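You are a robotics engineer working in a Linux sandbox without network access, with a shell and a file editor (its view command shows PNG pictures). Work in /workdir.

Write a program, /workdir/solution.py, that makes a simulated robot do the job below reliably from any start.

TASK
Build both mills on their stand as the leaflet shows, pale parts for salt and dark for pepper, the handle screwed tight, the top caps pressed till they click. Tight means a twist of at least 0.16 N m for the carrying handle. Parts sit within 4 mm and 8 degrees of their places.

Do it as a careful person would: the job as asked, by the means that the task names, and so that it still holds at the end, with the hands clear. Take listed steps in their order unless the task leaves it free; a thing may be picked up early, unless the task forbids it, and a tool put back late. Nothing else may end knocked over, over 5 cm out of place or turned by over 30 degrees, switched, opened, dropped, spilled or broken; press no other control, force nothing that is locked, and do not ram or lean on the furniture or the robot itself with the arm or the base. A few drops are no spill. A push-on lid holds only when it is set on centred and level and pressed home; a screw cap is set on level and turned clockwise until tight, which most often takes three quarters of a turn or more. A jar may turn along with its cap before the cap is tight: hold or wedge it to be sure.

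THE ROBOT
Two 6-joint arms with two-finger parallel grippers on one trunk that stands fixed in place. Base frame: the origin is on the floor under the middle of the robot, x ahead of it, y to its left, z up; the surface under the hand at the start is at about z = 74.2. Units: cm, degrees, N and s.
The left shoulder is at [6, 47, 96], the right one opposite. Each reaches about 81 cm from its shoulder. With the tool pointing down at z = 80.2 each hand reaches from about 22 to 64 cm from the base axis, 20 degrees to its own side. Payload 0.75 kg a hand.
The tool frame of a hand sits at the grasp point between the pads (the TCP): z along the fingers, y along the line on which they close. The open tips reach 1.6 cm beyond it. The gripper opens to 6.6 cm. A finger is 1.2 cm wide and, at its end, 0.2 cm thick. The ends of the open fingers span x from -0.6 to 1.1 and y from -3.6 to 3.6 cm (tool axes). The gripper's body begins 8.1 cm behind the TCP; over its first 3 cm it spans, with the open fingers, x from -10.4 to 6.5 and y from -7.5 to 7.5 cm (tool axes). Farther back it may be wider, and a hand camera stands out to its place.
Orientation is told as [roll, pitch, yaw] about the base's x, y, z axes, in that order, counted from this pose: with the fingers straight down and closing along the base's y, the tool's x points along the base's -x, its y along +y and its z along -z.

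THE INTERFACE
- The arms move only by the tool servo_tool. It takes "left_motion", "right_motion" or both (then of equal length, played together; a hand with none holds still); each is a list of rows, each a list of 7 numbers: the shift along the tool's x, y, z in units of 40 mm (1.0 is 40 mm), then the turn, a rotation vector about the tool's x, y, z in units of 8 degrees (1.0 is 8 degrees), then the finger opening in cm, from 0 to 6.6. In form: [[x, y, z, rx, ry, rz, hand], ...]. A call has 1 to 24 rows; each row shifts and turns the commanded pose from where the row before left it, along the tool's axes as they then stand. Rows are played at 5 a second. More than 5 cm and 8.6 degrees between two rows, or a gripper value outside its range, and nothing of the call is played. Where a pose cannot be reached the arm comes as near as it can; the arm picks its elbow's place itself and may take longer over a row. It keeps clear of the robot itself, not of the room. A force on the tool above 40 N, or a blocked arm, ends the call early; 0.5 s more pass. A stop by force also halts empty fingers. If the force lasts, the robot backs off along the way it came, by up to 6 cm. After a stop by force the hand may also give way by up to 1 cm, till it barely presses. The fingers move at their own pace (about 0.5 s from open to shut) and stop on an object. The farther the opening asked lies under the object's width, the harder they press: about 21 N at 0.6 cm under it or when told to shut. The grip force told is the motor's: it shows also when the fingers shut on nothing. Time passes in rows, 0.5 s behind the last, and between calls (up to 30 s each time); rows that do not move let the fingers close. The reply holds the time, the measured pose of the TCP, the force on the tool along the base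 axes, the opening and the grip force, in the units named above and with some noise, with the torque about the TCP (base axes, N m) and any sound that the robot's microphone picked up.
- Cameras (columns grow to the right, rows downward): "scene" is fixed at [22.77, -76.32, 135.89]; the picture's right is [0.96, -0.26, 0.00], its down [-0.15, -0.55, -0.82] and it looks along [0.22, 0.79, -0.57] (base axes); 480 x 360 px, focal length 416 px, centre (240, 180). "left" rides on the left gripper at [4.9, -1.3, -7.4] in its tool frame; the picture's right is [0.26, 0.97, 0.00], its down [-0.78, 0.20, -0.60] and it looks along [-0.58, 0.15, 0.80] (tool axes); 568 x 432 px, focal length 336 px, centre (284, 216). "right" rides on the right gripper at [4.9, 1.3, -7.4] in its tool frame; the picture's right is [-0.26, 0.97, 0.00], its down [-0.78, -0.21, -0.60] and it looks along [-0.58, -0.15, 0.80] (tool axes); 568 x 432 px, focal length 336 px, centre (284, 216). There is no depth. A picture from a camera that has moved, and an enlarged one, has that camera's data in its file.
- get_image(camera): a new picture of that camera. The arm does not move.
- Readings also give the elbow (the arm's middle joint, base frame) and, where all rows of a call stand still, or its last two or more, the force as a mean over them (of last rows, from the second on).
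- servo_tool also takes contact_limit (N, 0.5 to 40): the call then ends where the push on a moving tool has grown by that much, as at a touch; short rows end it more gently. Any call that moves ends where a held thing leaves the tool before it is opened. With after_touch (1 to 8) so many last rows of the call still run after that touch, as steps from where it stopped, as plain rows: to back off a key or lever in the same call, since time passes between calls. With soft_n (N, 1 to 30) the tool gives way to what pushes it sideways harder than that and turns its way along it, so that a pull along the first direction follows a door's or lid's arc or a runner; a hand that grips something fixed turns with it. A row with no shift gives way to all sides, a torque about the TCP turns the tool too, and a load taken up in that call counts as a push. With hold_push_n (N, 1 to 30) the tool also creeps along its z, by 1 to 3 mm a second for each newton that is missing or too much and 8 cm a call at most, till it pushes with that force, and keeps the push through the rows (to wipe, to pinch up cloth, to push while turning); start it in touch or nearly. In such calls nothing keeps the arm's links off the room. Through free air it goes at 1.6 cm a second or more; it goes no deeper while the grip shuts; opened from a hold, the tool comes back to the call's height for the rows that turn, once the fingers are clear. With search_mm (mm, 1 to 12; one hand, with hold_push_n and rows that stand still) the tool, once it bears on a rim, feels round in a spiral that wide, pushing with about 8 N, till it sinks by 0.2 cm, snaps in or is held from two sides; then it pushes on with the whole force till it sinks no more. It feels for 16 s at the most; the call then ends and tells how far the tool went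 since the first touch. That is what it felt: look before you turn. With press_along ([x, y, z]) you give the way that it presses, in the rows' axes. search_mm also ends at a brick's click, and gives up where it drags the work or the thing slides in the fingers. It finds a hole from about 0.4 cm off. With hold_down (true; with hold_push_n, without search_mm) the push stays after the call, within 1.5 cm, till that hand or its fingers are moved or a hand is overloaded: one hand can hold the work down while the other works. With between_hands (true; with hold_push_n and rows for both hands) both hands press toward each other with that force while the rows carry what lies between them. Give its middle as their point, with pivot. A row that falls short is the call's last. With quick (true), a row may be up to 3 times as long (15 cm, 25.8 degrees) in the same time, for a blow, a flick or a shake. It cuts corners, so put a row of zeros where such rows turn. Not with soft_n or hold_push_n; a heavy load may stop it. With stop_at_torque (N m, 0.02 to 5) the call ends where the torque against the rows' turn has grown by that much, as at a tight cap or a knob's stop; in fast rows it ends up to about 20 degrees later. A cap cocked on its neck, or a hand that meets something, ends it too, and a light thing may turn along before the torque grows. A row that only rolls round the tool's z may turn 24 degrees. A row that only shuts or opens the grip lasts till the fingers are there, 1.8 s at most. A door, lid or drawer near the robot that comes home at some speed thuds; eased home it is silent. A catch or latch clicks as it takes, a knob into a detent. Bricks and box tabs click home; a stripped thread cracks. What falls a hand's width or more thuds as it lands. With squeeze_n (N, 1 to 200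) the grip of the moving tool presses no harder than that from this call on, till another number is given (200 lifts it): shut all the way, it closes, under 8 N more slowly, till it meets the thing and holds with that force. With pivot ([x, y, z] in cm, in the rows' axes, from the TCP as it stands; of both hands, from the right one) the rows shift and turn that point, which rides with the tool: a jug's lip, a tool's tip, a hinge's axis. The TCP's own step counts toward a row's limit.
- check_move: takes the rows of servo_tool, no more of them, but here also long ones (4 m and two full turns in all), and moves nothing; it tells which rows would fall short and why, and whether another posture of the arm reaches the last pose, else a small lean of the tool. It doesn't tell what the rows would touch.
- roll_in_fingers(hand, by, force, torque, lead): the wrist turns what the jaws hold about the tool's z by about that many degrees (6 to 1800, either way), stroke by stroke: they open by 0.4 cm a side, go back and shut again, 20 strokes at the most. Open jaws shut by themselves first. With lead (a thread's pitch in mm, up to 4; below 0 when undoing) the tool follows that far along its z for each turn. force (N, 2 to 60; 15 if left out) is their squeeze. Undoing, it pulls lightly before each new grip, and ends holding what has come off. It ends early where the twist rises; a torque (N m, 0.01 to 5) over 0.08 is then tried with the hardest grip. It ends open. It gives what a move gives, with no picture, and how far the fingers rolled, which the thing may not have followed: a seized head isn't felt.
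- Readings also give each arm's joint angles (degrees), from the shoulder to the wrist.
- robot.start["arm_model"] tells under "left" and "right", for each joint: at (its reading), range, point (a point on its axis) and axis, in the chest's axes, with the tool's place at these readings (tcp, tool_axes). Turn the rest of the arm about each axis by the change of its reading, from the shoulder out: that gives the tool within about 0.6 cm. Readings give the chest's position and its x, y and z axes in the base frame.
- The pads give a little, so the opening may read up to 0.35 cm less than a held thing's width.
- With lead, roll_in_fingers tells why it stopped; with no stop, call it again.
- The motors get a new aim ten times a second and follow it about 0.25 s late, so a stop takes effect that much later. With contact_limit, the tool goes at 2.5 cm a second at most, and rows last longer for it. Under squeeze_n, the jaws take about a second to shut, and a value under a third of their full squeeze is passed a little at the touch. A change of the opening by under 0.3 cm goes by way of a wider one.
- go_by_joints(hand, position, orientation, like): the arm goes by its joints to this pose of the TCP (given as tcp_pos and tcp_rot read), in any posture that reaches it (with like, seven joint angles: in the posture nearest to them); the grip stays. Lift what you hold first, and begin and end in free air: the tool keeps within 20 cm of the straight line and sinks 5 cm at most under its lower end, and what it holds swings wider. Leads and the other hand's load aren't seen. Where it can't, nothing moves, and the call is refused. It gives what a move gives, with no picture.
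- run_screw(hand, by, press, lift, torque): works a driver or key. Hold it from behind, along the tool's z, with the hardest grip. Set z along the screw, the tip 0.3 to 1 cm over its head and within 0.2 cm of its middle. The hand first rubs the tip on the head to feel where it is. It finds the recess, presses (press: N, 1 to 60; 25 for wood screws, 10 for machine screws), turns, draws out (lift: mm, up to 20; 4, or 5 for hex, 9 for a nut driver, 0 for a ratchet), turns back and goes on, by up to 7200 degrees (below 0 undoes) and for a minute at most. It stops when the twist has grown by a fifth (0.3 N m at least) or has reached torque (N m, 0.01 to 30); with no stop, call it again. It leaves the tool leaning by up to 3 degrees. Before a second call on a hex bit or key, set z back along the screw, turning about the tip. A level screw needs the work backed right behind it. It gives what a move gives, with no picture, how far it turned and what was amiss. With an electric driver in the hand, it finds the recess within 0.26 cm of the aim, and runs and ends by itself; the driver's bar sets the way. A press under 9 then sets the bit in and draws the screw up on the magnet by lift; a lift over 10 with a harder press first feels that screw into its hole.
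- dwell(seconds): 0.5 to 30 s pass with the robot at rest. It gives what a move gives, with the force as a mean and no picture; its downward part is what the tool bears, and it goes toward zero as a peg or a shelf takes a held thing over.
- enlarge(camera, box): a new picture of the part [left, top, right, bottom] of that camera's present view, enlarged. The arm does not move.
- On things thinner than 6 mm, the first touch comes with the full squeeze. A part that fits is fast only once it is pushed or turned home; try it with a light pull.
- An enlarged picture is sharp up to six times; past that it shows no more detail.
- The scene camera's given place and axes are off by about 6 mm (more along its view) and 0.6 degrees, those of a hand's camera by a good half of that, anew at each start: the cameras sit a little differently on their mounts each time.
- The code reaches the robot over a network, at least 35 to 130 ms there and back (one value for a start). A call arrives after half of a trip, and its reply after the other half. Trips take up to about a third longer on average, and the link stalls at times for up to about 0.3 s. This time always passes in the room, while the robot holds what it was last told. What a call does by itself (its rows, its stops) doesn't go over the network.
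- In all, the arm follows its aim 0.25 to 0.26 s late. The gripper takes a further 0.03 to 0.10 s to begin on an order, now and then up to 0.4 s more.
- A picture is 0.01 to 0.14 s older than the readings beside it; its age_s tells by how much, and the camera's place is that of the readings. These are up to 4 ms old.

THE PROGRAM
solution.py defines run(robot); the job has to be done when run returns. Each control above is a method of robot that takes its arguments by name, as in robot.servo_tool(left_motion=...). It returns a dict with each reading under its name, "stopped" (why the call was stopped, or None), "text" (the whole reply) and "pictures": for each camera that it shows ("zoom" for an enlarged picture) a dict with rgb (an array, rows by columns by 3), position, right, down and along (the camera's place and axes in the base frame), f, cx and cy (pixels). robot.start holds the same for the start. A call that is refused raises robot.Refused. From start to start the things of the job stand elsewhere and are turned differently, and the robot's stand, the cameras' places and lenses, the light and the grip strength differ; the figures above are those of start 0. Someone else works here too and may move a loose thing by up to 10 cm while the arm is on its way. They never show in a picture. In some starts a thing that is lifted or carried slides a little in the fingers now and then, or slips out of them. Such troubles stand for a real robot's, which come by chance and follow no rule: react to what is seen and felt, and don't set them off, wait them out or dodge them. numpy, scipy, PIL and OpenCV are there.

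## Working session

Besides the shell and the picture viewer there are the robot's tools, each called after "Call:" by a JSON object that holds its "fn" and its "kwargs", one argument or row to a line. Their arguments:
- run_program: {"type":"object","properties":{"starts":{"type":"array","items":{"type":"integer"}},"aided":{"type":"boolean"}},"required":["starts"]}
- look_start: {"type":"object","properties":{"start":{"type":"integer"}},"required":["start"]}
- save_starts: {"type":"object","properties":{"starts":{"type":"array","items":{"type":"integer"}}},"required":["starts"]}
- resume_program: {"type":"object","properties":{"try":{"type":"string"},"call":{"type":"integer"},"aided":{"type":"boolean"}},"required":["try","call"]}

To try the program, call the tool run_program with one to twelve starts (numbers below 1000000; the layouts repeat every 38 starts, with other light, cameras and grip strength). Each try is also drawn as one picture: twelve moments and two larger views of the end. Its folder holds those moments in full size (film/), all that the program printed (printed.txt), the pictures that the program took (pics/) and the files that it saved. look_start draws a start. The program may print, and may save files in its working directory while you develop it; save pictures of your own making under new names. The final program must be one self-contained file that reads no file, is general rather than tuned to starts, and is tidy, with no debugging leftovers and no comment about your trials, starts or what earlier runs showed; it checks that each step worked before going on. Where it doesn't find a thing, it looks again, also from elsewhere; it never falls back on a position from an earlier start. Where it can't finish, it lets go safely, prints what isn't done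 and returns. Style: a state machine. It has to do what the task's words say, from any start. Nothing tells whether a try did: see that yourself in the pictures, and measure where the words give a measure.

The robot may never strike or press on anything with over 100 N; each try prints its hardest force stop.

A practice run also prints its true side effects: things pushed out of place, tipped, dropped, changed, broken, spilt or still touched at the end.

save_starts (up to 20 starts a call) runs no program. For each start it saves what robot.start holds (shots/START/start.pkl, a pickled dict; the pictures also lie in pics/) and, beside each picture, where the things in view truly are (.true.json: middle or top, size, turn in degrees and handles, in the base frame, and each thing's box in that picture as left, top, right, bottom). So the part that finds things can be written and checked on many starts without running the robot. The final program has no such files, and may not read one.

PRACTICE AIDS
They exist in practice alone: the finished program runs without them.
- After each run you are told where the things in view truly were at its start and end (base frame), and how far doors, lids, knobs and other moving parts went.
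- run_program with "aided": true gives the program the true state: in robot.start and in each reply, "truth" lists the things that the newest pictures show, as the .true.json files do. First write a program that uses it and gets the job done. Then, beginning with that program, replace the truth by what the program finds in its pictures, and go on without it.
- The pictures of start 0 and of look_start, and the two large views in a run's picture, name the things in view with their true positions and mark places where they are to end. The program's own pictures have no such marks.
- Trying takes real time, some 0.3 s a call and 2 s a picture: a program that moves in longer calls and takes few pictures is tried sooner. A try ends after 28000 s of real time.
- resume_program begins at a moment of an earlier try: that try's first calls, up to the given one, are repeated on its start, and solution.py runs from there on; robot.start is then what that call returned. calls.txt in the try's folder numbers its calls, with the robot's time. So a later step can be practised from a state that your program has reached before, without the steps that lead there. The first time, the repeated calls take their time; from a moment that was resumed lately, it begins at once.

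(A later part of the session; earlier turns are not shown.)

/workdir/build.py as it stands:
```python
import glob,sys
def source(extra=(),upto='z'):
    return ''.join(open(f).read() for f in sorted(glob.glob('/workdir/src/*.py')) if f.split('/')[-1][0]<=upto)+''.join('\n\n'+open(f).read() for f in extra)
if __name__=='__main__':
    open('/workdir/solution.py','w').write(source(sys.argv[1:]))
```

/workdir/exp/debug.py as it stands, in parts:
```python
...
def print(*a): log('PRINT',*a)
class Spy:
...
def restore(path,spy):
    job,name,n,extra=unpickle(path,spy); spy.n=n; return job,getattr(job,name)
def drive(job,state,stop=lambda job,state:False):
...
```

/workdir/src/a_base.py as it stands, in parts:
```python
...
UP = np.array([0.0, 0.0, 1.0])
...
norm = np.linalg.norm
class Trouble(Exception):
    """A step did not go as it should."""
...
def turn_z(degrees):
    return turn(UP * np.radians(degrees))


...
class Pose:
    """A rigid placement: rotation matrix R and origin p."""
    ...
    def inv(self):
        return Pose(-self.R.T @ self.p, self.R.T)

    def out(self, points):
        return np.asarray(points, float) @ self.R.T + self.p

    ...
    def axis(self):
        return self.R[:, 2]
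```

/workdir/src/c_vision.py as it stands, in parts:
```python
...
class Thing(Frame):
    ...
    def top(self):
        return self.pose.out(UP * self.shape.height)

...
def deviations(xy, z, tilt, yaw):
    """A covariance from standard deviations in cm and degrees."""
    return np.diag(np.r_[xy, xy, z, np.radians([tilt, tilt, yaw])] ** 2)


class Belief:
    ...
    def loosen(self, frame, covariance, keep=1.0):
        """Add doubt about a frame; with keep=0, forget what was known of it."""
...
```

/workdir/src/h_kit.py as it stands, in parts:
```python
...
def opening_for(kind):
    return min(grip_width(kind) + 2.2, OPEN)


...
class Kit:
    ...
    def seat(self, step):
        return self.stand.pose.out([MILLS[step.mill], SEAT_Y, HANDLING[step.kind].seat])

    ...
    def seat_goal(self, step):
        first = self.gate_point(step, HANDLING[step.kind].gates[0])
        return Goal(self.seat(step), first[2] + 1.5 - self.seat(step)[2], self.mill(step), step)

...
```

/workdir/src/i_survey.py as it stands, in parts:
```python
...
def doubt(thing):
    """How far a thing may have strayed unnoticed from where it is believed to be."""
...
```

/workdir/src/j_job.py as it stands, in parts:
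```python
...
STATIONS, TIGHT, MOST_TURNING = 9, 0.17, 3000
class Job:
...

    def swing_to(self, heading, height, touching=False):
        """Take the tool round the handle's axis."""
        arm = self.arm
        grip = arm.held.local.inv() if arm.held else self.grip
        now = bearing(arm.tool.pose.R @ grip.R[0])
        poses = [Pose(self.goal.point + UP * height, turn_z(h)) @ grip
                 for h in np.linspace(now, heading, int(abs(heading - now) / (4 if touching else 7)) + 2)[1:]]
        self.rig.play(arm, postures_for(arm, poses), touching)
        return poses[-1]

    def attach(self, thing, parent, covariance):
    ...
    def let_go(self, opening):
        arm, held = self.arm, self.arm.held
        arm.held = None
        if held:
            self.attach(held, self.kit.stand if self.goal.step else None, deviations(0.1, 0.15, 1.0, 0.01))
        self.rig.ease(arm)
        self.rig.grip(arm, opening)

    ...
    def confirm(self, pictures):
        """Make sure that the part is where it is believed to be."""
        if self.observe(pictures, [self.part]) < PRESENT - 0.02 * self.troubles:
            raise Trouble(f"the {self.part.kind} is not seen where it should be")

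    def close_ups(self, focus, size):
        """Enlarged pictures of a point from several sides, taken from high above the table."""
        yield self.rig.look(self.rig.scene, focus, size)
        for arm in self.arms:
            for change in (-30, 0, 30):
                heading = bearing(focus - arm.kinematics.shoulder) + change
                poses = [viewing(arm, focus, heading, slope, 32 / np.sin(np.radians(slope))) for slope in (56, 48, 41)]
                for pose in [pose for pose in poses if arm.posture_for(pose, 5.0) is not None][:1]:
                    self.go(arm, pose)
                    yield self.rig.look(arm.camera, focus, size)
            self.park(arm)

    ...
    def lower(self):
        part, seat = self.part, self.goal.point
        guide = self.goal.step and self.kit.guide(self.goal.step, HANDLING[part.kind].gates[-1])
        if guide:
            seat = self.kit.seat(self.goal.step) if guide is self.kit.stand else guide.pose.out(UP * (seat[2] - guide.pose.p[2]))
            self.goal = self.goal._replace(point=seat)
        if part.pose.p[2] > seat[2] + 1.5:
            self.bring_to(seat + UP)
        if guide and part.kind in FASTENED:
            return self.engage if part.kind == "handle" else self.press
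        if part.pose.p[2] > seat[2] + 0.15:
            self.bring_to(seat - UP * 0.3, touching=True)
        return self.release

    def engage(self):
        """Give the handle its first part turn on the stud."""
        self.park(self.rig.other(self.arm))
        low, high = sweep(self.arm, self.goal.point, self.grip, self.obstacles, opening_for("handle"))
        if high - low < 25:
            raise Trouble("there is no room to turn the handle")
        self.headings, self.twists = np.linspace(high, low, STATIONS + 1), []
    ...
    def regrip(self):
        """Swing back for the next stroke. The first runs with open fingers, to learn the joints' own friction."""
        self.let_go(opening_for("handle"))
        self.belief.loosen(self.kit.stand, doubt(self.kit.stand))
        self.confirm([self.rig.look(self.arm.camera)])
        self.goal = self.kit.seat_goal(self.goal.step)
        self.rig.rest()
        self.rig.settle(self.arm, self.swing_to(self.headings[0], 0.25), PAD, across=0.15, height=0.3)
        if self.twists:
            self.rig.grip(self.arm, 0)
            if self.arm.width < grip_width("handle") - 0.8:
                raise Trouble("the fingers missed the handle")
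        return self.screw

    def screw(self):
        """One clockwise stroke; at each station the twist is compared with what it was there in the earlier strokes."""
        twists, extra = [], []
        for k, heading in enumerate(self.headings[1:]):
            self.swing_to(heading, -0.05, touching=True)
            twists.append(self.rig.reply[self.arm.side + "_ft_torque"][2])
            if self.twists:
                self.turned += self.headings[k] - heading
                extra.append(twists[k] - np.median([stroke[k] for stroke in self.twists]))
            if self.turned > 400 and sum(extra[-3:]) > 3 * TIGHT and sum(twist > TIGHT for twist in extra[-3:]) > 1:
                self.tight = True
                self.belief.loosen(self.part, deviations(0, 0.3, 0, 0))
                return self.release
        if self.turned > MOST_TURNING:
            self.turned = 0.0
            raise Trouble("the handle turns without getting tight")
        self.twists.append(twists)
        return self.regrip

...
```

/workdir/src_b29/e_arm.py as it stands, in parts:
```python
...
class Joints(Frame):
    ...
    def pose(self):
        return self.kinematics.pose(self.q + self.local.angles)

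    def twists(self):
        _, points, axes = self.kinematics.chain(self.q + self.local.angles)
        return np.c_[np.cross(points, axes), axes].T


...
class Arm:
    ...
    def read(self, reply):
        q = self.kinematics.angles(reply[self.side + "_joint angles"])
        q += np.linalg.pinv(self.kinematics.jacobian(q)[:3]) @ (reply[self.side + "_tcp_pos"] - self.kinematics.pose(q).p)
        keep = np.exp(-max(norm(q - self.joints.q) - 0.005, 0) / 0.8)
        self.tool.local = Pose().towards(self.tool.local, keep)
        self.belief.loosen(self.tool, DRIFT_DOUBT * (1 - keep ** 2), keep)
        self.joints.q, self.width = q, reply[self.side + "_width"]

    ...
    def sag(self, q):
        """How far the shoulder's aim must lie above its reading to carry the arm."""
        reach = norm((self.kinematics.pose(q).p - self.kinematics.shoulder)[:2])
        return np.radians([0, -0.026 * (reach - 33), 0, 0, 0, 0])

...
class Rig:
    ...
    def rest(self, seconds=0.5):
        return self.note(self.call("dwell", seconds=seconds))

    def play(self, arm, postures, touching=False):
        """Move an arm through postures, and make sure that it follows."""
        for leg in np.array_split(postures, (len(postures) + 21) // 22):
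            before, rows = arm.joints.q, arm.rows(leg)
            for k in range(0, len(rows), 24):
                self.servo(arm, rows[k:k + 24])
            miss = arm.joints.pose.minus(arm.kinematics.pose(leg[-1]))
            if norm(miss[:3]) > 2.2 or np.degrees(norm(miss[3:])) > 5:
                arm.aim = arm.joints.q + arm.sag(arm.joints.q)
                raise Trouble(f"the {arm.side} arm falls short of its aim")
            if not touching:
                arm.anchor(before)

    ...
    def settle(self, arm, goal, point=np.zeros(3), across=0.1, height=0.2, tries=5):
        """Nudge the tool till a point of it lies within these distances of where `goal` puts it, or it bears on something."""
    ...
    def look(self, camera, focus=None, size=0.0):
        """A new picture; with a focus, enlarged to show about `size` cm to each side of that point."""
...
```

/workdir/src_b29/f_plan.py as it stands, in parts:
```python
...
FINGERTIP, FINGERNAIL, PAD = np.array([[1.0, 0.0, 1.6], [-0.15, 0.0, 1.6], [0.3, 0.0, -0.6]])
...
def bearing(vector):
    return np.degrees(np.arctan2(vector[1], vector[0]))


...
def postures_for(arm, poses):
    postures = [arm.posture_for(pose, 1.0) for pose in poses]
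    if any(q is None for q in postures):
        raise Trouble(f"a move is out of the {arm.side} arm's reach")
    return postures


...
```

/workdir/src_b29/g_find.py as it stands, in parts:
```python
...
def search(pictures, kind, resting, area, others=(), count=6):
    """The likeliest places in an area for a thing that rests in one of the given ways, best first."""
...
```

View /workdir/runs/031_start21/film.png

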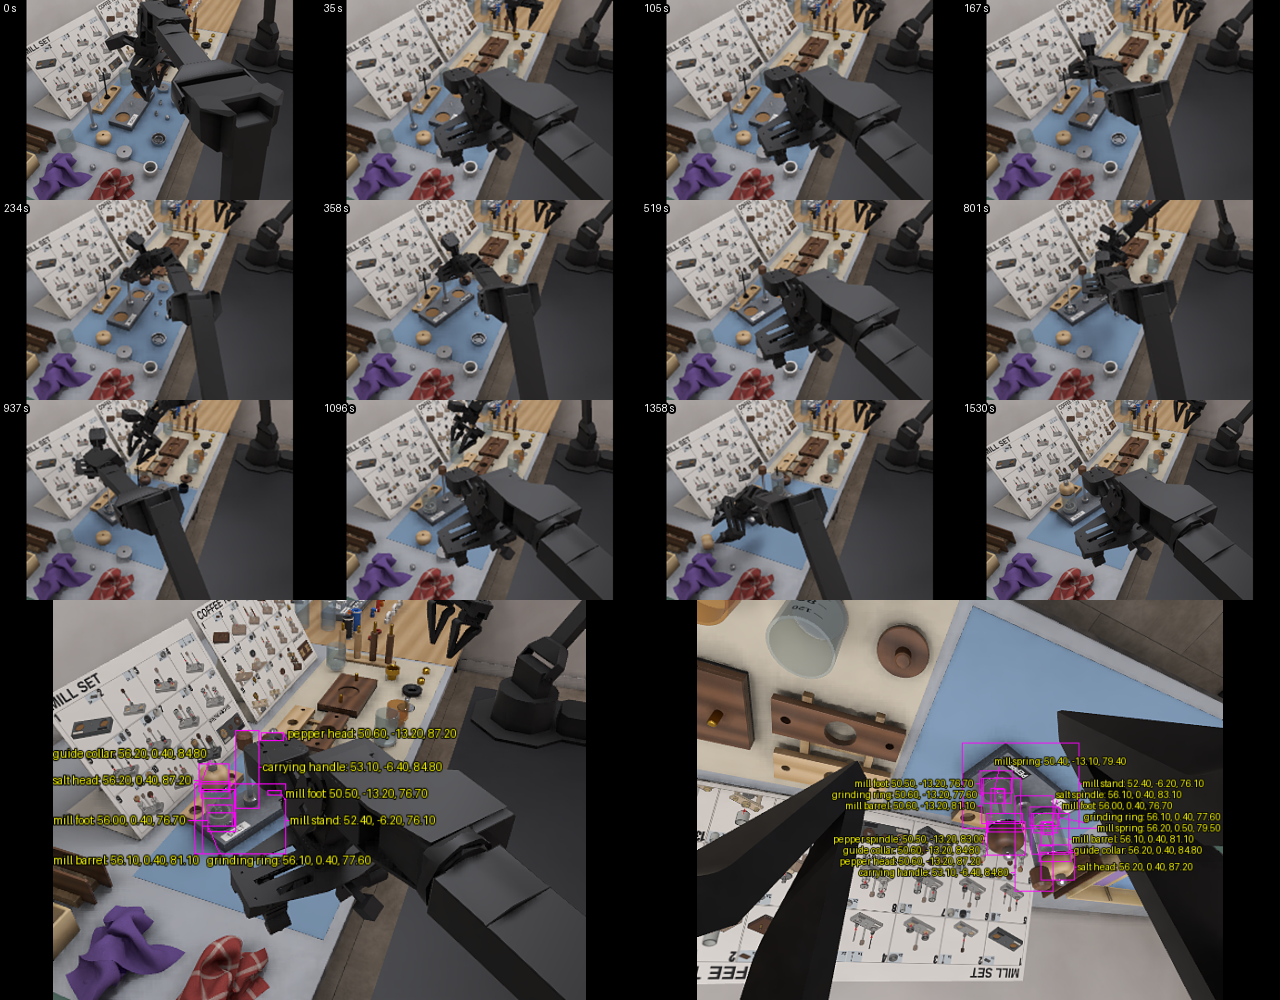

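```bash
cd /workdir && n=$(grep -n "choose ('handle'" runs/031_start21/out.txt | head -1 | cut -d: -f1); sed -n $((n)),$((n+100))p runs/031_start21/out.txt | cut -c1-220
```

```text
71 choose ('handle', None) t=117 real=155 cpu=36
   plan left handle [58.4   9.15 74.22] lean 55 heading -16  []
71 approach ('handle', None) t=117 real=156 cpu=37
      play 72 l 17 err [ 0.01  0.13 -0.45] [ 0.17  0.33 -0.01 -0.94 -0.12  1.1 ] F [-8.7, 8.4, 2.6] M [0.15, 0.02, 0.28] w 5.22 0.0
   see 73 x1 0.76 l handle:0.76(95) moved [-0.05  0.06  0.01] tilt 0.1 
      play 74 l 5 err [-0.05 -0.1   0.09] [-0.1  -0.03 -0.24 -0.99  0.18  0.9 ] F [-10.9, 9.0, 2.4] M [0.19, -0.05, 0.21] w 5.22 0.0
   see 75 x1 0.76 l handle:0.76(111) moved [-0.11  0.02 -0.01] tilt 0.2 
75 grasp ('handle', None) t=138 real=172 cpu=37
      play 77 l 4 err [ 0.   -0.04  0.06] [-0.13  0.03 -0.01  0.9   0.25 -1.1 ] F [-11.6, 9.1, 2.9] M [0.22, -0.01, 0.29] w 5.22 0.0
   settle 77 +0 [ 0.   -0.04  0.06] -> [ 0.   -0.04  0.06] [-0.14 -0.27  0.29] True
      play 79 l 5 err [ 0.09  0.01 -0.8 ] [-0.02  0.94 -0.31  0.51  0.17 -0.42] F [-0.2, 3.5, -8.2] M [-0.18, -0.13, -0.26] w 2.65 33.4
79 carry ('handle', None) t=144 real=178 cpu=37
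      play 80 l 15 err [-0.24 -0.05  0.78] [-0.09 -0.85  0.24 -0.98  0.2   1.37] F [2.6, -3.7, 3.8] M [0.29, 0.16, -0.03] w 2.62 33.1
80 align ('handle', None) t=147 real=183 cpu=37
      play 81 l 4 err [ 0.1   0.15 -0.49] [ 0.13  0.29  0.27  0.12 -0.27 -0.13] F [1.1, -1.3, 3.6] M [0.24, 0.24, -0.02] w 2.62 32.6
      play 82 r 16 err [ 0.08 -0.19 -0.03] [-0.31 -0.05  0.05 -0.94 -0.08  0.42] F [-6.9, -7.5, 4.8] M [0.23, -0.1, 0.12] w 6.6 0.1
   see 85 x1 0.65 lrs handle:0.80(68)/0.76(185)/0.76(165) stand:0.00(0)/0.68(235)/0.62(176) moved [ 0.35 -0.31 -0.11] tilt 1.1 
      play 87 l 2 err [-0.01 -0.01  0.11] [ 0.02 -0.12  0.09 -0.37 -0.13  0.38] F [-3.9, 3.8, 0.3] M [-0.12, -0.2, 0.0] w 2.61 33.7
   settle 86 +1 [0.45 0.05 0.26] -> [-0.   -0.04  0.11] [-0.44 -0.32  0.08] True
   see 90 x1 0.62 lrs handle:0.78(68)/0.69(194)/0.71(166) stand:0.00(0)/0.64(225)/0.61(174) moved [-0.03 -0.   -0.05] tilt 0.5 
   settle 91 +0 [-0.08  0.02 -0.  ] -> [-0.08  0.02 -0.  ] [-0.36 -0.09  0.06] True
91 thread ('handle', None) t=159 real=204 cpu=39
      play 92 l 5 err [-0.02  0.05 -0.01] [-0.08 -0.07  0.08  1.13  0.12 -1.2 ] F [-4.0, 4.8, 4.6] M [0.03, 0.19, -0.04] w 2.62 33.2
   see 95 x1 0.74 lrs handle:0.79(68)/0.72(198)/0.71(169) moved [ 0.09 -0.12  0.02] tilt 0.5 
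95 lower ('handle', None) t=161 real=209 cpu=40
95 engage ('handle', None) t=161 real=209 cpu=40
      play 96 r 18 err [-0.06  0.15 -0.01] [-0.05 -0.2   0.21  0.52 -0.43 -0.25] F [6.9, 5.4, 3.8] M [0.22, -0.2, 0.02] w 6.6 0.0
      play 97 l 12 err [-0.06  0.08  0.38] [ 0.06 -0.57  0.48 -0.16  0.09  0.55] F [-23.6, 20.3, 1.7] M [-0.13, -0.01, 0.26] w 2.61 33.2
97 regrip ('handle', None) t=170 real=222 cpu=40
   see 100 x1 0.79 l handle:0.79(124) moved [ 0.06  0.09 -0.03] tilt 0.5 
      play 102 l 13 err [ 0.01  0.08 -0.01] [ 0.08 -0.46  0.9   0.11 -0.49  0.03] F [-12.1, 22.6, -0.7] M [-0.08, -0.14, -0.18] w 5.2 0.0
   settle 102 +0 [-0.03  0.05  0.02] -> [-0.03  0.05  0.02] [ 0.14 -0.01 -0.45] True
102 screw ('handle', None) t=177 real=230 cpu=40
      play 103 l 3 err [-0.04 -0.06 -0.43] [-0.11  0.55 -0.31  0.13  0.2  -0.35] F [13.1, -21.9, -2.8] M [0.16, 0.11, 0.25] w 5.2 0.1
      play 104 l 3 err [0.01 0.06 0.15] [-0.07 -0.2   0.29  0.94  0.06 -0.95] F [10.1, -17.9, -4.1] M [0.24, 0.01, 0.25] w 5.2 0.0
      play 105 l 3 err [ 0.05 -0.01  0.05] [ 0.01  0.03 -0.08  0.2  -0.02 -0.17] F [10.0, -16.8, -4.2] M [0.22, 0.01, 0.16] w 5.2 0.0
      play 106 l 3 err [0.12 0.   0.1 ] [ 0.02  0.09 -0.37  0.35  0.34 -0.33] F [10.7, -16.8, -3.2] M [0.3, 0.12, 0.08] w 5.2 0.1
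      play 107 l 3 err [-0.07  0.02 -0.01] [-0.09 -0.11  0.16  0.79 -0.01 -0.53] F [-14.0, 11.5, 1.0] M [-0.16, -0.21, 0.09] w 5.2 0.1
      play 108 l 3 err [0.01 0.02 0.05] [ 0.03 -0.09  0.18 -0.55 -0.17  0.68] F [-12.5, 10.6, 3.4] M [-0.05, -0.26, 0.19] w 5.2 0.1
      play 109 l 3 err [0.05 0.07 0.12] [ 0.11 -0.14  0.12 -0.31  0.03  0.1 ] F [-14.8, 12.2, 1.1] M [-0.02, -0.21, 0.22] w 5.2 0.1
      play 110 l 3 err [ 0.15  0.09 -0.15] [ 0.14  0.15  0.03 -0.2  -0.14  0.51] F [-17.5, 13.1, 1.4] M [0.03, -0.22, 0.15] w 5.2 0.1
      play 111 l 3 err [-0.   -0.04  0.09] [-0.09  0.03 -0.36  0.49  0.11 -0.22] F [-20.4, 16.4, 0.3] M [-0.17, -0.05, 0.22] w 5.2 0.0
111 regrip ('handle', None) t=188 real=240 cpu=40
   see 114 x1 0.78 l handle:0.78(134) moved [ 0.02  0.03 -0.02] tilt 0.7 
      play 116 l 13 err [-0.06 -0.   -0.08] [ 0.02 -0.24  0.53 -0.14 -0.34 -0.24] F [-11.5, 22.0, -0.4] M [-0.09, -0.08, -0.17] w 5.2 0.1
   settle 116 +0 [-0.09 -0.03 -0.04] -> [-0.09 -0.03 -0.04] [-0.23  0.16 -0.17] True
117 screw ('handle', None) t=196 real=249 cpu=40
      play 118 l 3 err [0.08 0.07 0.31] [-0.1   0.06 -0.51  0.42  0.81 -0.84] F [7.7, -16.5, 0.3] M [0.13, 0.18, 0.3] w 2.58 32.7
      play 119 l 3 err [0.04 0.08 0.3 ] [ 0.05 -0.42  0.41  0.55 -0.2  -0.55] F [6.0, -12.9, 1.2] M [0.27, 0.09, 0.22] w 2.58 32.7
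      play 120 l 3 err [0.07 0.06 0.26] [ 0.08 -0.29  0.21  0.41 -0.23 -0.47] F [5.6, -11.0, -0.6] M [0.23, 0.02, 0.24] w 2.58 32.7
      play 121 l 3 err [0.14 0.06 0.26] [ 0.11 -0.16 -0.08  0.18  0.02 -0.36] F [6.5, -11.0, -0.1] M [0.39, 0.23, 0.11] w 2.58 33.2
      play 122 l 3 err [0.1  0.1  0.24] [ 0.06 -0.29  0.22  0.43 -0.3  -0.58] F [-11.0, 9.8, 1.4] M [-0.25, -0.35, 0.08] w 2.58 33.3
      play 123 l 3 err [0.11 0.06 0.25] [ 0.13 -0.18  0.   -0.42  0.01  0.46] F [-11.0, 10.5, 3.2] M [0.08, -0.27, 0.26] w 2.58 33.0
      play 124 l 3 err [0.1  0.08 0.24] [ 0.14 -0.36  0.57 -1.29 -0.47  1.18] F [-12.7, 11.3, 3.2] M [0.05, -0.32, 0.25] w 2.58 33.0
      play 125 l 3 err [0.1  0.09 0.24] [ 0.18 -0.17  0.04 -0.39  0.13  0.4 ] F [-16.4, 13.7, 3.9] M [0.06, -0.34, 0.26] w 2.58 32.9
      play 126 l 3 err [0.09 0.1  0.18] [ 0.2   0.05 -0.33 -0.2   0.4   0.07] F [-21.6, 18.0, 4.1] M [-0.19, -0.12, 0.27] w 2.58 33.4
126 regrip ('handle', None) t=207 real=267 cpu=40
   see 129 x1 0.81 l handle:0.81(133) moved [ 0.08  0.08 -0.01] tilt 0.7 
      play 131 l 13 err [-0.07 -0.09 -0.07] [-0.06 -0.17  0.53  0.22 -0.48 -0.5 ] F [-11.4, 21.7, -0.1] M [-0.02, -0.11, -0.2] w 5.15 0.1
   settle 131 +0 [-0.09 -0.08 -0.05] -> [-0.09 -0.08 -0.05] [-0.27 -0.13 -0.34] True
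132 screw ('handle', None) t=216 real=276 cpu=41
      play 133 l 3 err [0.11 0.09 0.29] [ 0.02 -0.09 -0.25  0.22  0.42 -0.36] F [8.1, -16.1, 1.1] M [0.11, 0.15, 0.32] w 2.57 33.6
      play 134 l 3 err [0.11 0.13 0.28] [ 0.08 -0.32  0.23  0.55  0.03 -0.68] F [6.5, -11.9, 0.3] M [0.22, 0.23, 0.29] w 2.57 32.6
      play 135 l 3 err [0.13 0.15 0.28] [ 0.17 -0.34  0.21  0.16 -0.1  -0.15] F [6.3, -10.4, -1.4] M [0.39, 0.14, 0.22] w 2.57 32.9
      play 136 l 3 err [0.16 0.14 0.23] [ 0.06 -0.17 -0.1   1.12  0.36 -1.23] F [7.0, -10.3, 0.1] M [0.43, 0.28, 0.14] w 2.57 33.4
      play 137 l 3 err [0.17 0.2  0.24] [ 0.13 -0.35  0.31  0.88 -0.3  -0.65] F [-9.5, 8.8, 0.5] M [-0.21, -0.42, 0.13] w 2.57 32.8
      play 138 l 3 err [0.2  0.18 0.22] [ 0.29 -0.26  0.32 -1.35 -0.2   1.88] F [-12.7, 11.2, 4.2] M [0.1, -0.26, 0.21] w 2.57 32.9
      play 139 l 3 err [0.23 0.18 0.27] [ 0.24 -0.24  0.02  0.02  0.01  0.25] F [-15.8, 14.4, 4.5] M [0.1, -0.3, 0.26] w 2.57 32.9
      play 140 l 3 err [0.28 0.18 0.24] [ 0.27 -0.12 -0.16  0.09  0.06  0.18] F [-18.4, 16.7, 4.8] M [-0.1, -0.32, 0.33] w 2.56 32.6
      play 141 l 3 err [0.3  0.21 0.21] [ 0.33  0.11 -0.58  0.09  0.39  0.17] F [-19.8, 17.8, 4.4] M [-0.07, -0.27, 0.25] w 2.56 33.2
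141 regrip ('handle', None) t=227 real=288 cpu=41
   see 144 x1 0.79 l handle:0.79(133) moved [ 0.07  0.06 -0.01] tilt 0.6 
      play 146 l 13 err [-0.03  0.04 -0.09] [ 0.03 -0.45  1.12  0.38 -0.69 -0.49] F [-11.9, 22.0, -0.1] M [-0.09, -0.08, -0.2] w 5.17 0.1
   settle 146 +0 [-0.03  0.07 -0.09] -> [-0.03  0.07 -0.09] [-0.07 -0.15 -0.41] True
147 screw ('handle', None) t=236 real=296 cpu=41
      play 148 l 3 err [0.09 0.15 0.23] [ 0.03 -0.13 -0.13  0.12  0.49 -0.48] F [8.5, -17.1, 0.9] M [0.05, 0.05, 0.28] w 2.58 32.8
      play 149 l 3 err [0.21 0.18 0.22] [ 0.19 -0.22  0.14  0.38 -0.03 -0.32] F [7.2, -12.3, -0.2] M [0.17, 0.17, 0.23] w 2.58 33.0
      play 150 l 3 err [0.46 0.25 0.19] [ 0.4   0.09 -0.51 -0.38  0.31  0.58] F [7.7, -11.4, -0.9] M [0.17, 0.1, 0.23] w 2.58 32.9
      play 151 l 3 err [0.39 0.32 0.18] [ 0.42 -0.25  0.53  1.46 -0.93 -1.08] F [12.7, -16.3, -1.5] M [0.35, 0.23, 0.12] w 2.58 33.0
      play 152 l 3 err [0.39 0.31 0.2 ] [ 0.31 -0.17 -0.04  1.5  -0.01 -1.18] F [-10.4, 11.0, 1.6] M [-0.09, -0.25, 0.1] w 2.58 33.2
      play 153 l 3 err [0.45 0.32 0.19] [ 0.42 -0.17  0.21 -0.73 -0.45  1.03] F [-11.2, 10.8, 4.4] M [0.1, -0.23, 0.21] w 2.58 33.0
      play 154 l 3 err [0.46 0.35 0.17] [ 0.45 -0.08 -0.23  0.53  0.13 -0.17] F [-10.4, 9.9, 2.1] M [0.09, -0.45, 0.23] w 2.62 32.2
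      play 155 l 3 err [0.52 0.35 0.16] [ 0.49 -0.18  0.23 -0.4  -0.41  0.58] F [-14.0, 10.7, 2.0] M [-0.14, -0.43, 0.33] w 2.62 33.2
      play 156 l 3 err [0.48 0.36 0.16] [ 0.46 -0.24  0.23 -0.02 -0.27  0.59] F [-15.4, 12.7, 2.1] M [-0.08, -0.29, 0.27] w 2.62 32.7
156 regrip ('handle', None) t=246 real=309 cpu=41
   see 159 x1 0.76 l handle:0.76(134) moved [ 0.2   0.04 -0.02] tilt 0.8 
      play 161 l 13 err [-0.07  0.03 -0.12] [ 0.05 -0.63  1.45  0.22 -0.94 -0.33] F [-12.0, 22.4, 1.2] M [-0.15, 0.0, -0.2] w 5.17 0.0
   settle 161 +0 [-0.06  0.1  -0.13] -> [-0.06  0.1  -0.13] [-0.11 -0.12 -0.71] True
162 screw ('handle', None) t=255 real=317 cpu=41
      play 163 l 3 err [0.22 0.22 0.25] [ 0.14 -0.08 -0.19  0.34  0.47 -0.35] F [7.8, -16.4, 1.1] M [0.14, 0.21, 0.32] w 2.71 33.4
      play 164 l 3 err [0.31 0.31 0.25] [ 0.24 -0.19 -0.02  0.43  0.39 -0.43] F [8.1, -12.0, -0.7] M [0.15, -0.01, 0.26] w 2.71 33.2
      play 165 l 3 err [0.45 0.42 0.22] [ 0.54 -0.28  0.2  -0.02 -0.16  0.37] F [8.0, -9.3, -0.1] M [0.29, 0.15, 0.26] w 2.71 32.8
      play 166 l 3 err [0.61 0.46 0.21] [ 0.66 -0.1  -0.17 -0.54  0.09  1.08] F [10.5, -10.5, 0.2] M [0.42, 0.23, 0.13] w 2.7 33.3
      play 167 l 3 err [0.58 0.53 0.19] [ 0.53 -0.19 -0.19  2.34  0.43 -1.55] F [-11.3, 13.0, 1.5] M [0.0, -0.39, 0.09] w 2.7 32.7
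      play 168 l 3 err [0.67 0.56 0.19] [ 0.62 -0.19 -0.03  1.   -0.13 -0.32] F [-9.5, 10.7, 2.1] M [-0.05, -0.34, 0.19] w 2.7 33.0
      play 169 l 3 err [0.74 0.59 0.17] [ 0.8  -0.13  0.04 -0.29 -0.06  1.13] F [-10.8, 11.3, 3.6] M [0.12, -0.38, 0.22] w 2.7 33.1
      play 170 l 3 err [0.83 0.64 0.16] [ 0.78 -0.29  0.35 -0.09 -0.58  0.51] F [-11.6, 12.8, 2.9] M [0.12, -0.39, 0.24] w 2.7 33.2
      play 171 l 3 err [0.89 0.63 0.13] [ 0.89  0.7  -1.76  0.68  0.92 -0.32] F [-15.9, 16.0, 2.9] M [-0.07, -0.14, 0.25] w 2.7 33.3
171 regrip ('handle', None) t=266 real=329 cpu=41
   see 174 x1 0.73 l handle:0.73(125) moved [ 0.31  0.06 -0.03] tilt 1.1 
      play 176 l 13 err [-0.11 -0.   -0.  ] [-0.02 -0.55  1.04  0.04 -0.59  0.32] F [-11.2, 21.0, 0.2] M [-0.07, -0.1, -0.14] w 5.19 0.0
```

```bash
cd /workdir && cat > t54.py <<'E'
import glob,re,numpy as np
for f in sorted(glob.glob('runs/02[5-9]*/out.txt')+glob.glob('runs/03*/out.txt')):
    state=None; errs=[]; cur=[]; plan=''; sup=[]; true=[]; ws=[]
    for l in open(f):
        m=re.match(r'\d+ (\w+) \(\'(\w+)',l)
        if m:
            if cur: errs.append(max(cur)); cur=[]
            state=m.groups()
        if 'plan' in l and 'handle' in l.split('[')[0] and not plan: plan=l.split()[1]+' '+re.search(r'lean \d+',l).group(0)
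        if state==('screw','handle') and 'play' in l:
            e=[float(x) for x in re.search(r'err \[(.*?)\]',l).group(1).split()]; cur.append(np.hypot(e[0],e[1])); ws.append(float(l.split()[-2]))
        if state==('regrip','handle') and ' see ' in l:
            sup.append(float(l.split()[3]))
            m=re.search(r'true \[(.*?)\]',l)
            if m: true.append(eval(m.group(1)))
    if errs: print(f.split('/')[1],plan,len(errs),'err',' '.join('%.1f'%e for e in errs),'minsup %.2f'%min(sup),'moved',np.round(np.subtract(true[-1],true[0])[:2],1) if true else '')
E
python3 t54.py | cut -c1-200
```

```text
026_start0 right lean 35 14 err 0.1 0.2 0.2 0.1 0.1 0.1 0.1 0.2 0.1 0.1 0.1 0.1 0.1 0.2 minsup 0.66 moved [0.1 0.1]
026_start12 right lean 35 14 err 0.1 0.2 0.2 0.1 0.1 0.1 0.1 0.2 0.2 0.2 0.1 0.1 0.1 0.1 minsup 0.69 moved [0.2 0.1]
026_start18 right lean 35 14 err 0.2 0.1 0.1 0.1 0.1 0.1 0.1 0.1 0.1 0.1 0.1 0.1 0.1 0.1 minsup 0.72 moved [-0.2  0.1]
026_start28 right lean 35 14 err 0.1 0.1 0.2 0.1 0.1 0.1 0.1 0.1 0.1 0.1 0.1 0.2 0.1 0.2 minsup 0.67 moved [0.2 0.1]
026_start3 right lean 35 14 err 0.2 0.1 0.1 0.1 0.2 0.2 0.1 0.2 0.2 0.1 0.1 0.1 0.1 0.2 minsup 0.70 moved [0.2 0.1]
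026_start37 right lean 55 15 err 0.2 0.1 0.1 0.1 0.1 0.1 0.2 0.1 0.1 0.1 0.1 0.1 0.1 0.2 0.2 minsup 0.76 moved [0.  0.1]
026_start6 left lean 35 14 err 0.1 0.1 0.2 0.1 0.1 0.1 0.1 0.1 0.1 0.1 0.2 0.2 0.1 0.1 minsup 0.25 moved [-8.1 -2.4]
026_start9 right lean 55 17 err 0.2 0.3 0.3 0.2 0.2 0.2 0.3 0.3 0.2 0.3 0.2 0.3 0.2 0.3 0.2 0.3 0.3 minsup 0.76 moved [ 0.1 -0.2]
027_start15 right lean 35 14 err 0.2 0.2 0.1 0.1 0.1 0.1 0.1 0.1 0.1 0.1 0.2 0.2 0.2 0.1 minsup 0.60 moved [0.1 0.1]
027_start18 right lean 35 14 err 0.1 0.2 0.1 0.2 0.1 0.1 0.2 0.1 0.1 0.1 0.1 0.1 0.1 0.1 minsup 0.69 moved [0.1 0.1]
027_start19 left lean 55 14 err 0.2 0.1 0.3 0.1 0.3 0.1 0.1 0.1 0.1 0.1 0.2 0.1 0.2 0.2 minsup 0.70 moved [0.1 0.1]
027_start2 right lean 35 14 err 0.1 0.2 0.1 0.1 0.1 0.1 0.1 0.1 0.2 0.1 0.1 0.1 0.1 0.2 minsup 0.68 moved [0.1 0.1]
027_start29 right lean 40 14 err 0.2 0.1 0.2 0.2 0.1 0.1 0.2 0.1 0.2 0.2 0.2 0.1 0.1 0.3 minsup 0.65 moved [0.1 0.1]
027_start30 right lean 35 15 err 0.2 0.2 0.1 0.1 0.1 0.1 0.1 0.2 0.2 0.2 0.2 0.1 0.2 0.3 0.5 minsup 0.67 moved [0.1 0.1]
027_start33 right lean 35 15 err 0.1 0.4 0.2 0.3 0.2 0.1 0.2 0.3 0.2 0.3 0.3 0.3 0.2 0.2 0.1 minsup 0.64 moved [ 0.2 -0.1]
027_start34 right lean 35 14 err 0.2 0.1 0.1 0.1 0.1 0.1 0.2 0.1 0.1 0.1 0.1 0.3 0.2 0.3 minsup 0.66 moved [0.1 0.1]
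027_start36 right lean 35 14 err 0.1 0.1 0.1 0.2 0.3 0.3 0.3 0.3 0.2 0.1 0.1 0.1 0.1 0.1 minsup 0.66 moved [0.4 0. ]
027_start37 right lean 55 15 err 0.2 0.3 0.2 0.3 0.2 0.2 0.2 0.2 0.2 0.2 0.2 0.1 0.2 0.1 0.1 minsup 0.54 moved [0.1 0.1]
029_start10 right lean 35 14 err 0.1 0.1 0.1 0.1 0.1 0.1 0.1 0.1 0.2 0.1 0.3 0.2 0.2 0.2 minsup 0.68 moved [-0.1  0. ]
029_start11 right lean 35 14 err 0.1 0.1 0.2 0.1 0.2 0.1 0.2 0.2 0.2 0.1 0.2 0.2 0.2 0.3 minsup 0.68 moved [0.1 0.1]
029_start13 right lean 35 14 err 0.2 0.1 0.1 0.2 0.2 0.1 0.1 0.1 0.1 0.2 0.1 0.2 0.1 0.2 minsup 0.64 moved [0.1 0.1]
029_start16 right lean 50 20 err 0.2 0.3 0.3 0.2 0.3 0.3 0.2 0.3 0.3 0.4 0.5 0.3 0.2 0.2 0.2 0.3 0.3 0.3 0.3 0.3 minsup 0.76 moved [0.2 0. ]
029_start17 right lean 50 14 err 0.2 0.1 0.2 0.2 0.1 0.2 0.2 0.2 0.2 0.3 0.3 0.3 0.3 0.3 minsup 0.74 moved [-0.1  0. ]
029_start18 right lean 35 14 err 0.1 0.2 0.2 0.2 0.1 0.2 0.1 0.1 0.2 0.1 0.1 0.1 0.1 0.2 minsup 0.69 moved [0.4 0.1]
029_start20 right lean 60 25 err 0.2 0.3 0.3 0.3 0.3 0.4 0.2 0.2 0.2 0.2 0.2 0.2 0.2 0.1 0.1 0.1 0.1 0.2 0.2 0.1 0.2 0.2 0.2 0.2 0.2 minsup 0.75 moved [-0.7  0.3]
029_start34 right lean 35 14 err 0.2 0.2 0.1 0.2 0.1 0.1 0.1 0.1 0.2 0.1 0.1 0.2 0.1 0.1 minsup 0.70 moved [0.  0.1]
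029_start8 right lean 35 14 err 0.2 0.4 0.2 0.2 0.2 0.1 0.1 0.1 0.2 0.2 0.2 0.2 0.2 0.3 minsup 0.71 moved [0.1 0.1]
031_start14 right lean 35 14 err 0.1 0.2 0.1 0.1 0.1 0.1 0.1 0.1 0.1 0.1 0.1 0.1 0.1 0.1 minsup 0.69 moved 
031_start21 left lean 55 17 err 0.2 0.2 0.4 0.6 1.1 1.2 1.5 1.7 1.9 2.1 1.9 2.0 2.2 0.2 0.3 0.2 0.3 minsup 0.58 moved 
```

```bash
cd /workdir && python3 - <<'E'
def sub(path,a,b):
    s=open(path).read(); assert s.count(a)==1,(path,s.count(a),a); open(path,'w').write(s.replace(a,b))
J='src/j_job.py'
sub(J,'''        self.let_go(opening_for("handle"))
        self.belief.loosen(self.kit.stand, doubt(self.kit.stand))
        self.confirm([self.rig.look(self.arm.camera)])
        self.goal = self.kit.seat_goal(self.goal.step)
        self.rig.rest()
        self.rig.settle(self.arm, self.swing_to(self.headings[0], 0.25), PAD, across=0.15, height=0.3)
''','''        self.let_go(opening_for("handle"))
        self.follow_knob()
        self.swing_to(self.headings[0], 0.25)
        self.follow_knob()
        self.rig.settle(self.arm, self.round_handle(self.headings[0], 0.25), PAD, across=0.15, height=0.3)
''')
sub(J,'''    def swing_to(self, heading, height, touching=False):
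        """Take the tool round the handle's axis."""
        arm = self.arm
        grip = arm.held.local.inv() if arm.held else self.grip
        now = bearing(arm.tool.pose.R @ grip.R[0])
        poses = [Pose(self.goal.point + UP * height, turn_z(h)) @ grip
                 for h in np.linspace(now, heading, int(abs(heading - now) / (4 if touching else 7)) + 2)[1:]]
        self.rig.play(arm, postures_for(arm, poses), touching)
        return poses[-1]
''','''    def round_handle(self, heading, height):
        """The tool's pose at the handle's knob."""
        return Pose(self.goal.point + UP * height, turn_z(heading)) @ (self.part.local.inv() if self.arm.held else self.grip)

    def swing_to(self, heading, height, touching=False):
        """Take the tool round the handle's axis; how far aside of its aim it ends."""
        arm = self.arm
        now = bearing(arm.tool.pose.R @ self.round_handle(0, 0).R[0])
        headings = np.linspace(now, heading, int(abs(heading - now) / (4 if touching else 7)) + 2)[1:]
        poses = [self.round_handle(h, height) for h in headings]
        self.rig.play(arm, postures_for(arm, poses), touching)
        return norm((arm.tool.pose.p - poses[-1].p)[:2])
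''')
sub(J,'''    def close_ups(self, focus, size):''','''    def follow_knob(self):
        """The stand may creep while the handle is turned: see where the knob is now, and turn round that place."""
        self.belief.loosen(self.kit.stand, deviations(0.2, 0, 0, 0.5))
        self.confirm([self.rig.look(self.arm.camera)])
        self.goal = self.goal._replace(point=np.r_[self.part.top[:2], self.kit.seat(self.goal.step)[2]])
        self.rig.rest()

    def close_ups(self, focus, size):''')
sub(J,'''            self.swing_to(heading, -0.05, touching=True)
            twists.append(self.rig.reply[self.arm.side + "_ft_torque"][2])
            if self.twists:
                self.turned += self.headings[k] - heading
                extra.append(''','''            aside = self.swing_to(heading, -0.05, touching=True)
            twists.append(self.rig.reply[self.arm.side + "_ft_torque"][2])
            if self.twists:
                self.turned += self.headings[k] - heading
                if aside > 0.7:
                    break
                extra.append(''')
sub(J,'''                return self.release
        if self.turned > MOST_TURNING:
            self.turned = 0.0
            raise Trouble("the handle turns without getting tight")
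        self.twists.append(twists)
        return self.regrip
''','''                return self.release
        else:
            self.twists.append(twists)
        if self.turned > MOST_TURNING:
            self.turned = 0.0
            raise Trouble("the handle turns without getting tight")
        return self.regrip
''')
sub('src/e_arm.py','''                arm.aim = arm.joints.q + arm.sag(arm.joints.q)
                raise Trouble(f"the {arm.side} arm falls''','''                arm.aim = arm.aim if touching else arm.joints.q + arm.sag(arm.joints.q)
                raise Trouble(f"the {arm.side} arm falls''')
E
cat > exp/r32.py <<'E'
def run(robot):
    job,state=restore('/workdir/runs/031_start21/ck/0095_engage.pkl',Spy(robot))
    drive(job,state,lambda job,state:len(job.kit.todo)<16)
E
python3 build.py exp/debug.py exp/r32.py
```

```text
(no output)
```

Call:
{"fn": "resume_program", "kwargs": {
  "try": "031_start21",
  "call": 95,
  "aided": true
}}

```text
start 21: the program ran to its end; ended at 559 s after 319 calls; force stops 0; side effects: none; picture: runs/032_start21/film.png
truly, at the start (base frame, cm): mill stand middle [49.2, -5.5, 76.1], turned -90.0 degrees; mill foot middle [33.8, 6.2, 75.0], turned 128.0 degrees; salt spindle middle [61.5, -0.7, 81.5], turned -88.0 degrees; mill spring middle [39.5, -5.9, 75.1], turned 164.0 degrees; grinding ring middle [31.6, 18.7, 75.5], turned 127.0 degrees; mill barrel middle [61.6, 19.9, 77.5], turned -3.0 degrees; guide collar middle [42.3, 15.7, 75.0], turned -101.0 degrees; salt head middle [51.8, 13.0, 75.7], turned -98.0 degrees; mill foot middle [34.0, -15.7, 75.0], turned 121.0 degrees; pepper spindle middle [61.7, -6.7, 81.5], turned -88.0 degrees; mill spring middle [40.4,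 -12.6, 75.1], turned 9.0 degrees; grinding ring middle [34.3, -24.9, 75.6], turned 114.0 degrees; mill barrel middle [60.4, -20.7, 77.6], turned 119.0 degrees; guide collar middle [42.9, -22.2, 75.0], turned -162.0 degrees; pepper head middle [52.2, -23.9, 75.7], turned 89.0 degrees; carrying handle middle [58.4, 9.0, 82.4], turned 121.0 degrees
truly, at the end (base frame, cm): mill stand middle [49.5, -5.5, 76.1], turned -91.0 degrees; mill foot middle [50.5, 1.8, 76.7], turned 129.0 degrees; salt spindle middle [61.5, -0.7, 81.5], turned -88.0 degrees; grinding ring middle [31.6, 18.7, 75.5], turned 127.0 degrees; mill barrel middle [61.6, 19.9, 77.5], turned -3.0 degrees; guide collar middle [42.3, 15.7, 75.0], turned -101.0 degrees; salt head middle [51.8, 13.0, 75.7], turned -98.0 degrees; pepper spindle middle [61.7, -6.7, 81.5], turned -88.0 degrees; grinding ring middle [34.3, -24.9, 75.6], turned 114.0 degrees; mill barrel middle [60.4, -20.7, 77.6], turned 119.0 degrees; carrying handle middle [50.2, -5.5, 84.8], turned 84.0 degrees; top cap middle [49.1, 24.3, 74.9], turned 139.0 degrees; spindle holder middle [61.7, -6.7, 75.0], turned -88.0 degrees; flask lid middle [35.5, -33.0, 75.5], turned -90.0 degrees; purple glass cloth middle [56.8, 30.6, 75.9], its own corners [[59.7, 29.5, 74.1], [62.5, 24.0, 75.5], [47.7, 26.7, 74.1], [62.1, 36.6, 74.1]], 24% lying open; red napkin middle [39.2, 29.7, 75.6], its own corners [[32.9, 27.2, 74.1], [35.7, 23.0, 76.6], [44.4, 26.6, 74.1], [38.2, 40.3, 74.4]], 25% lying open
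```

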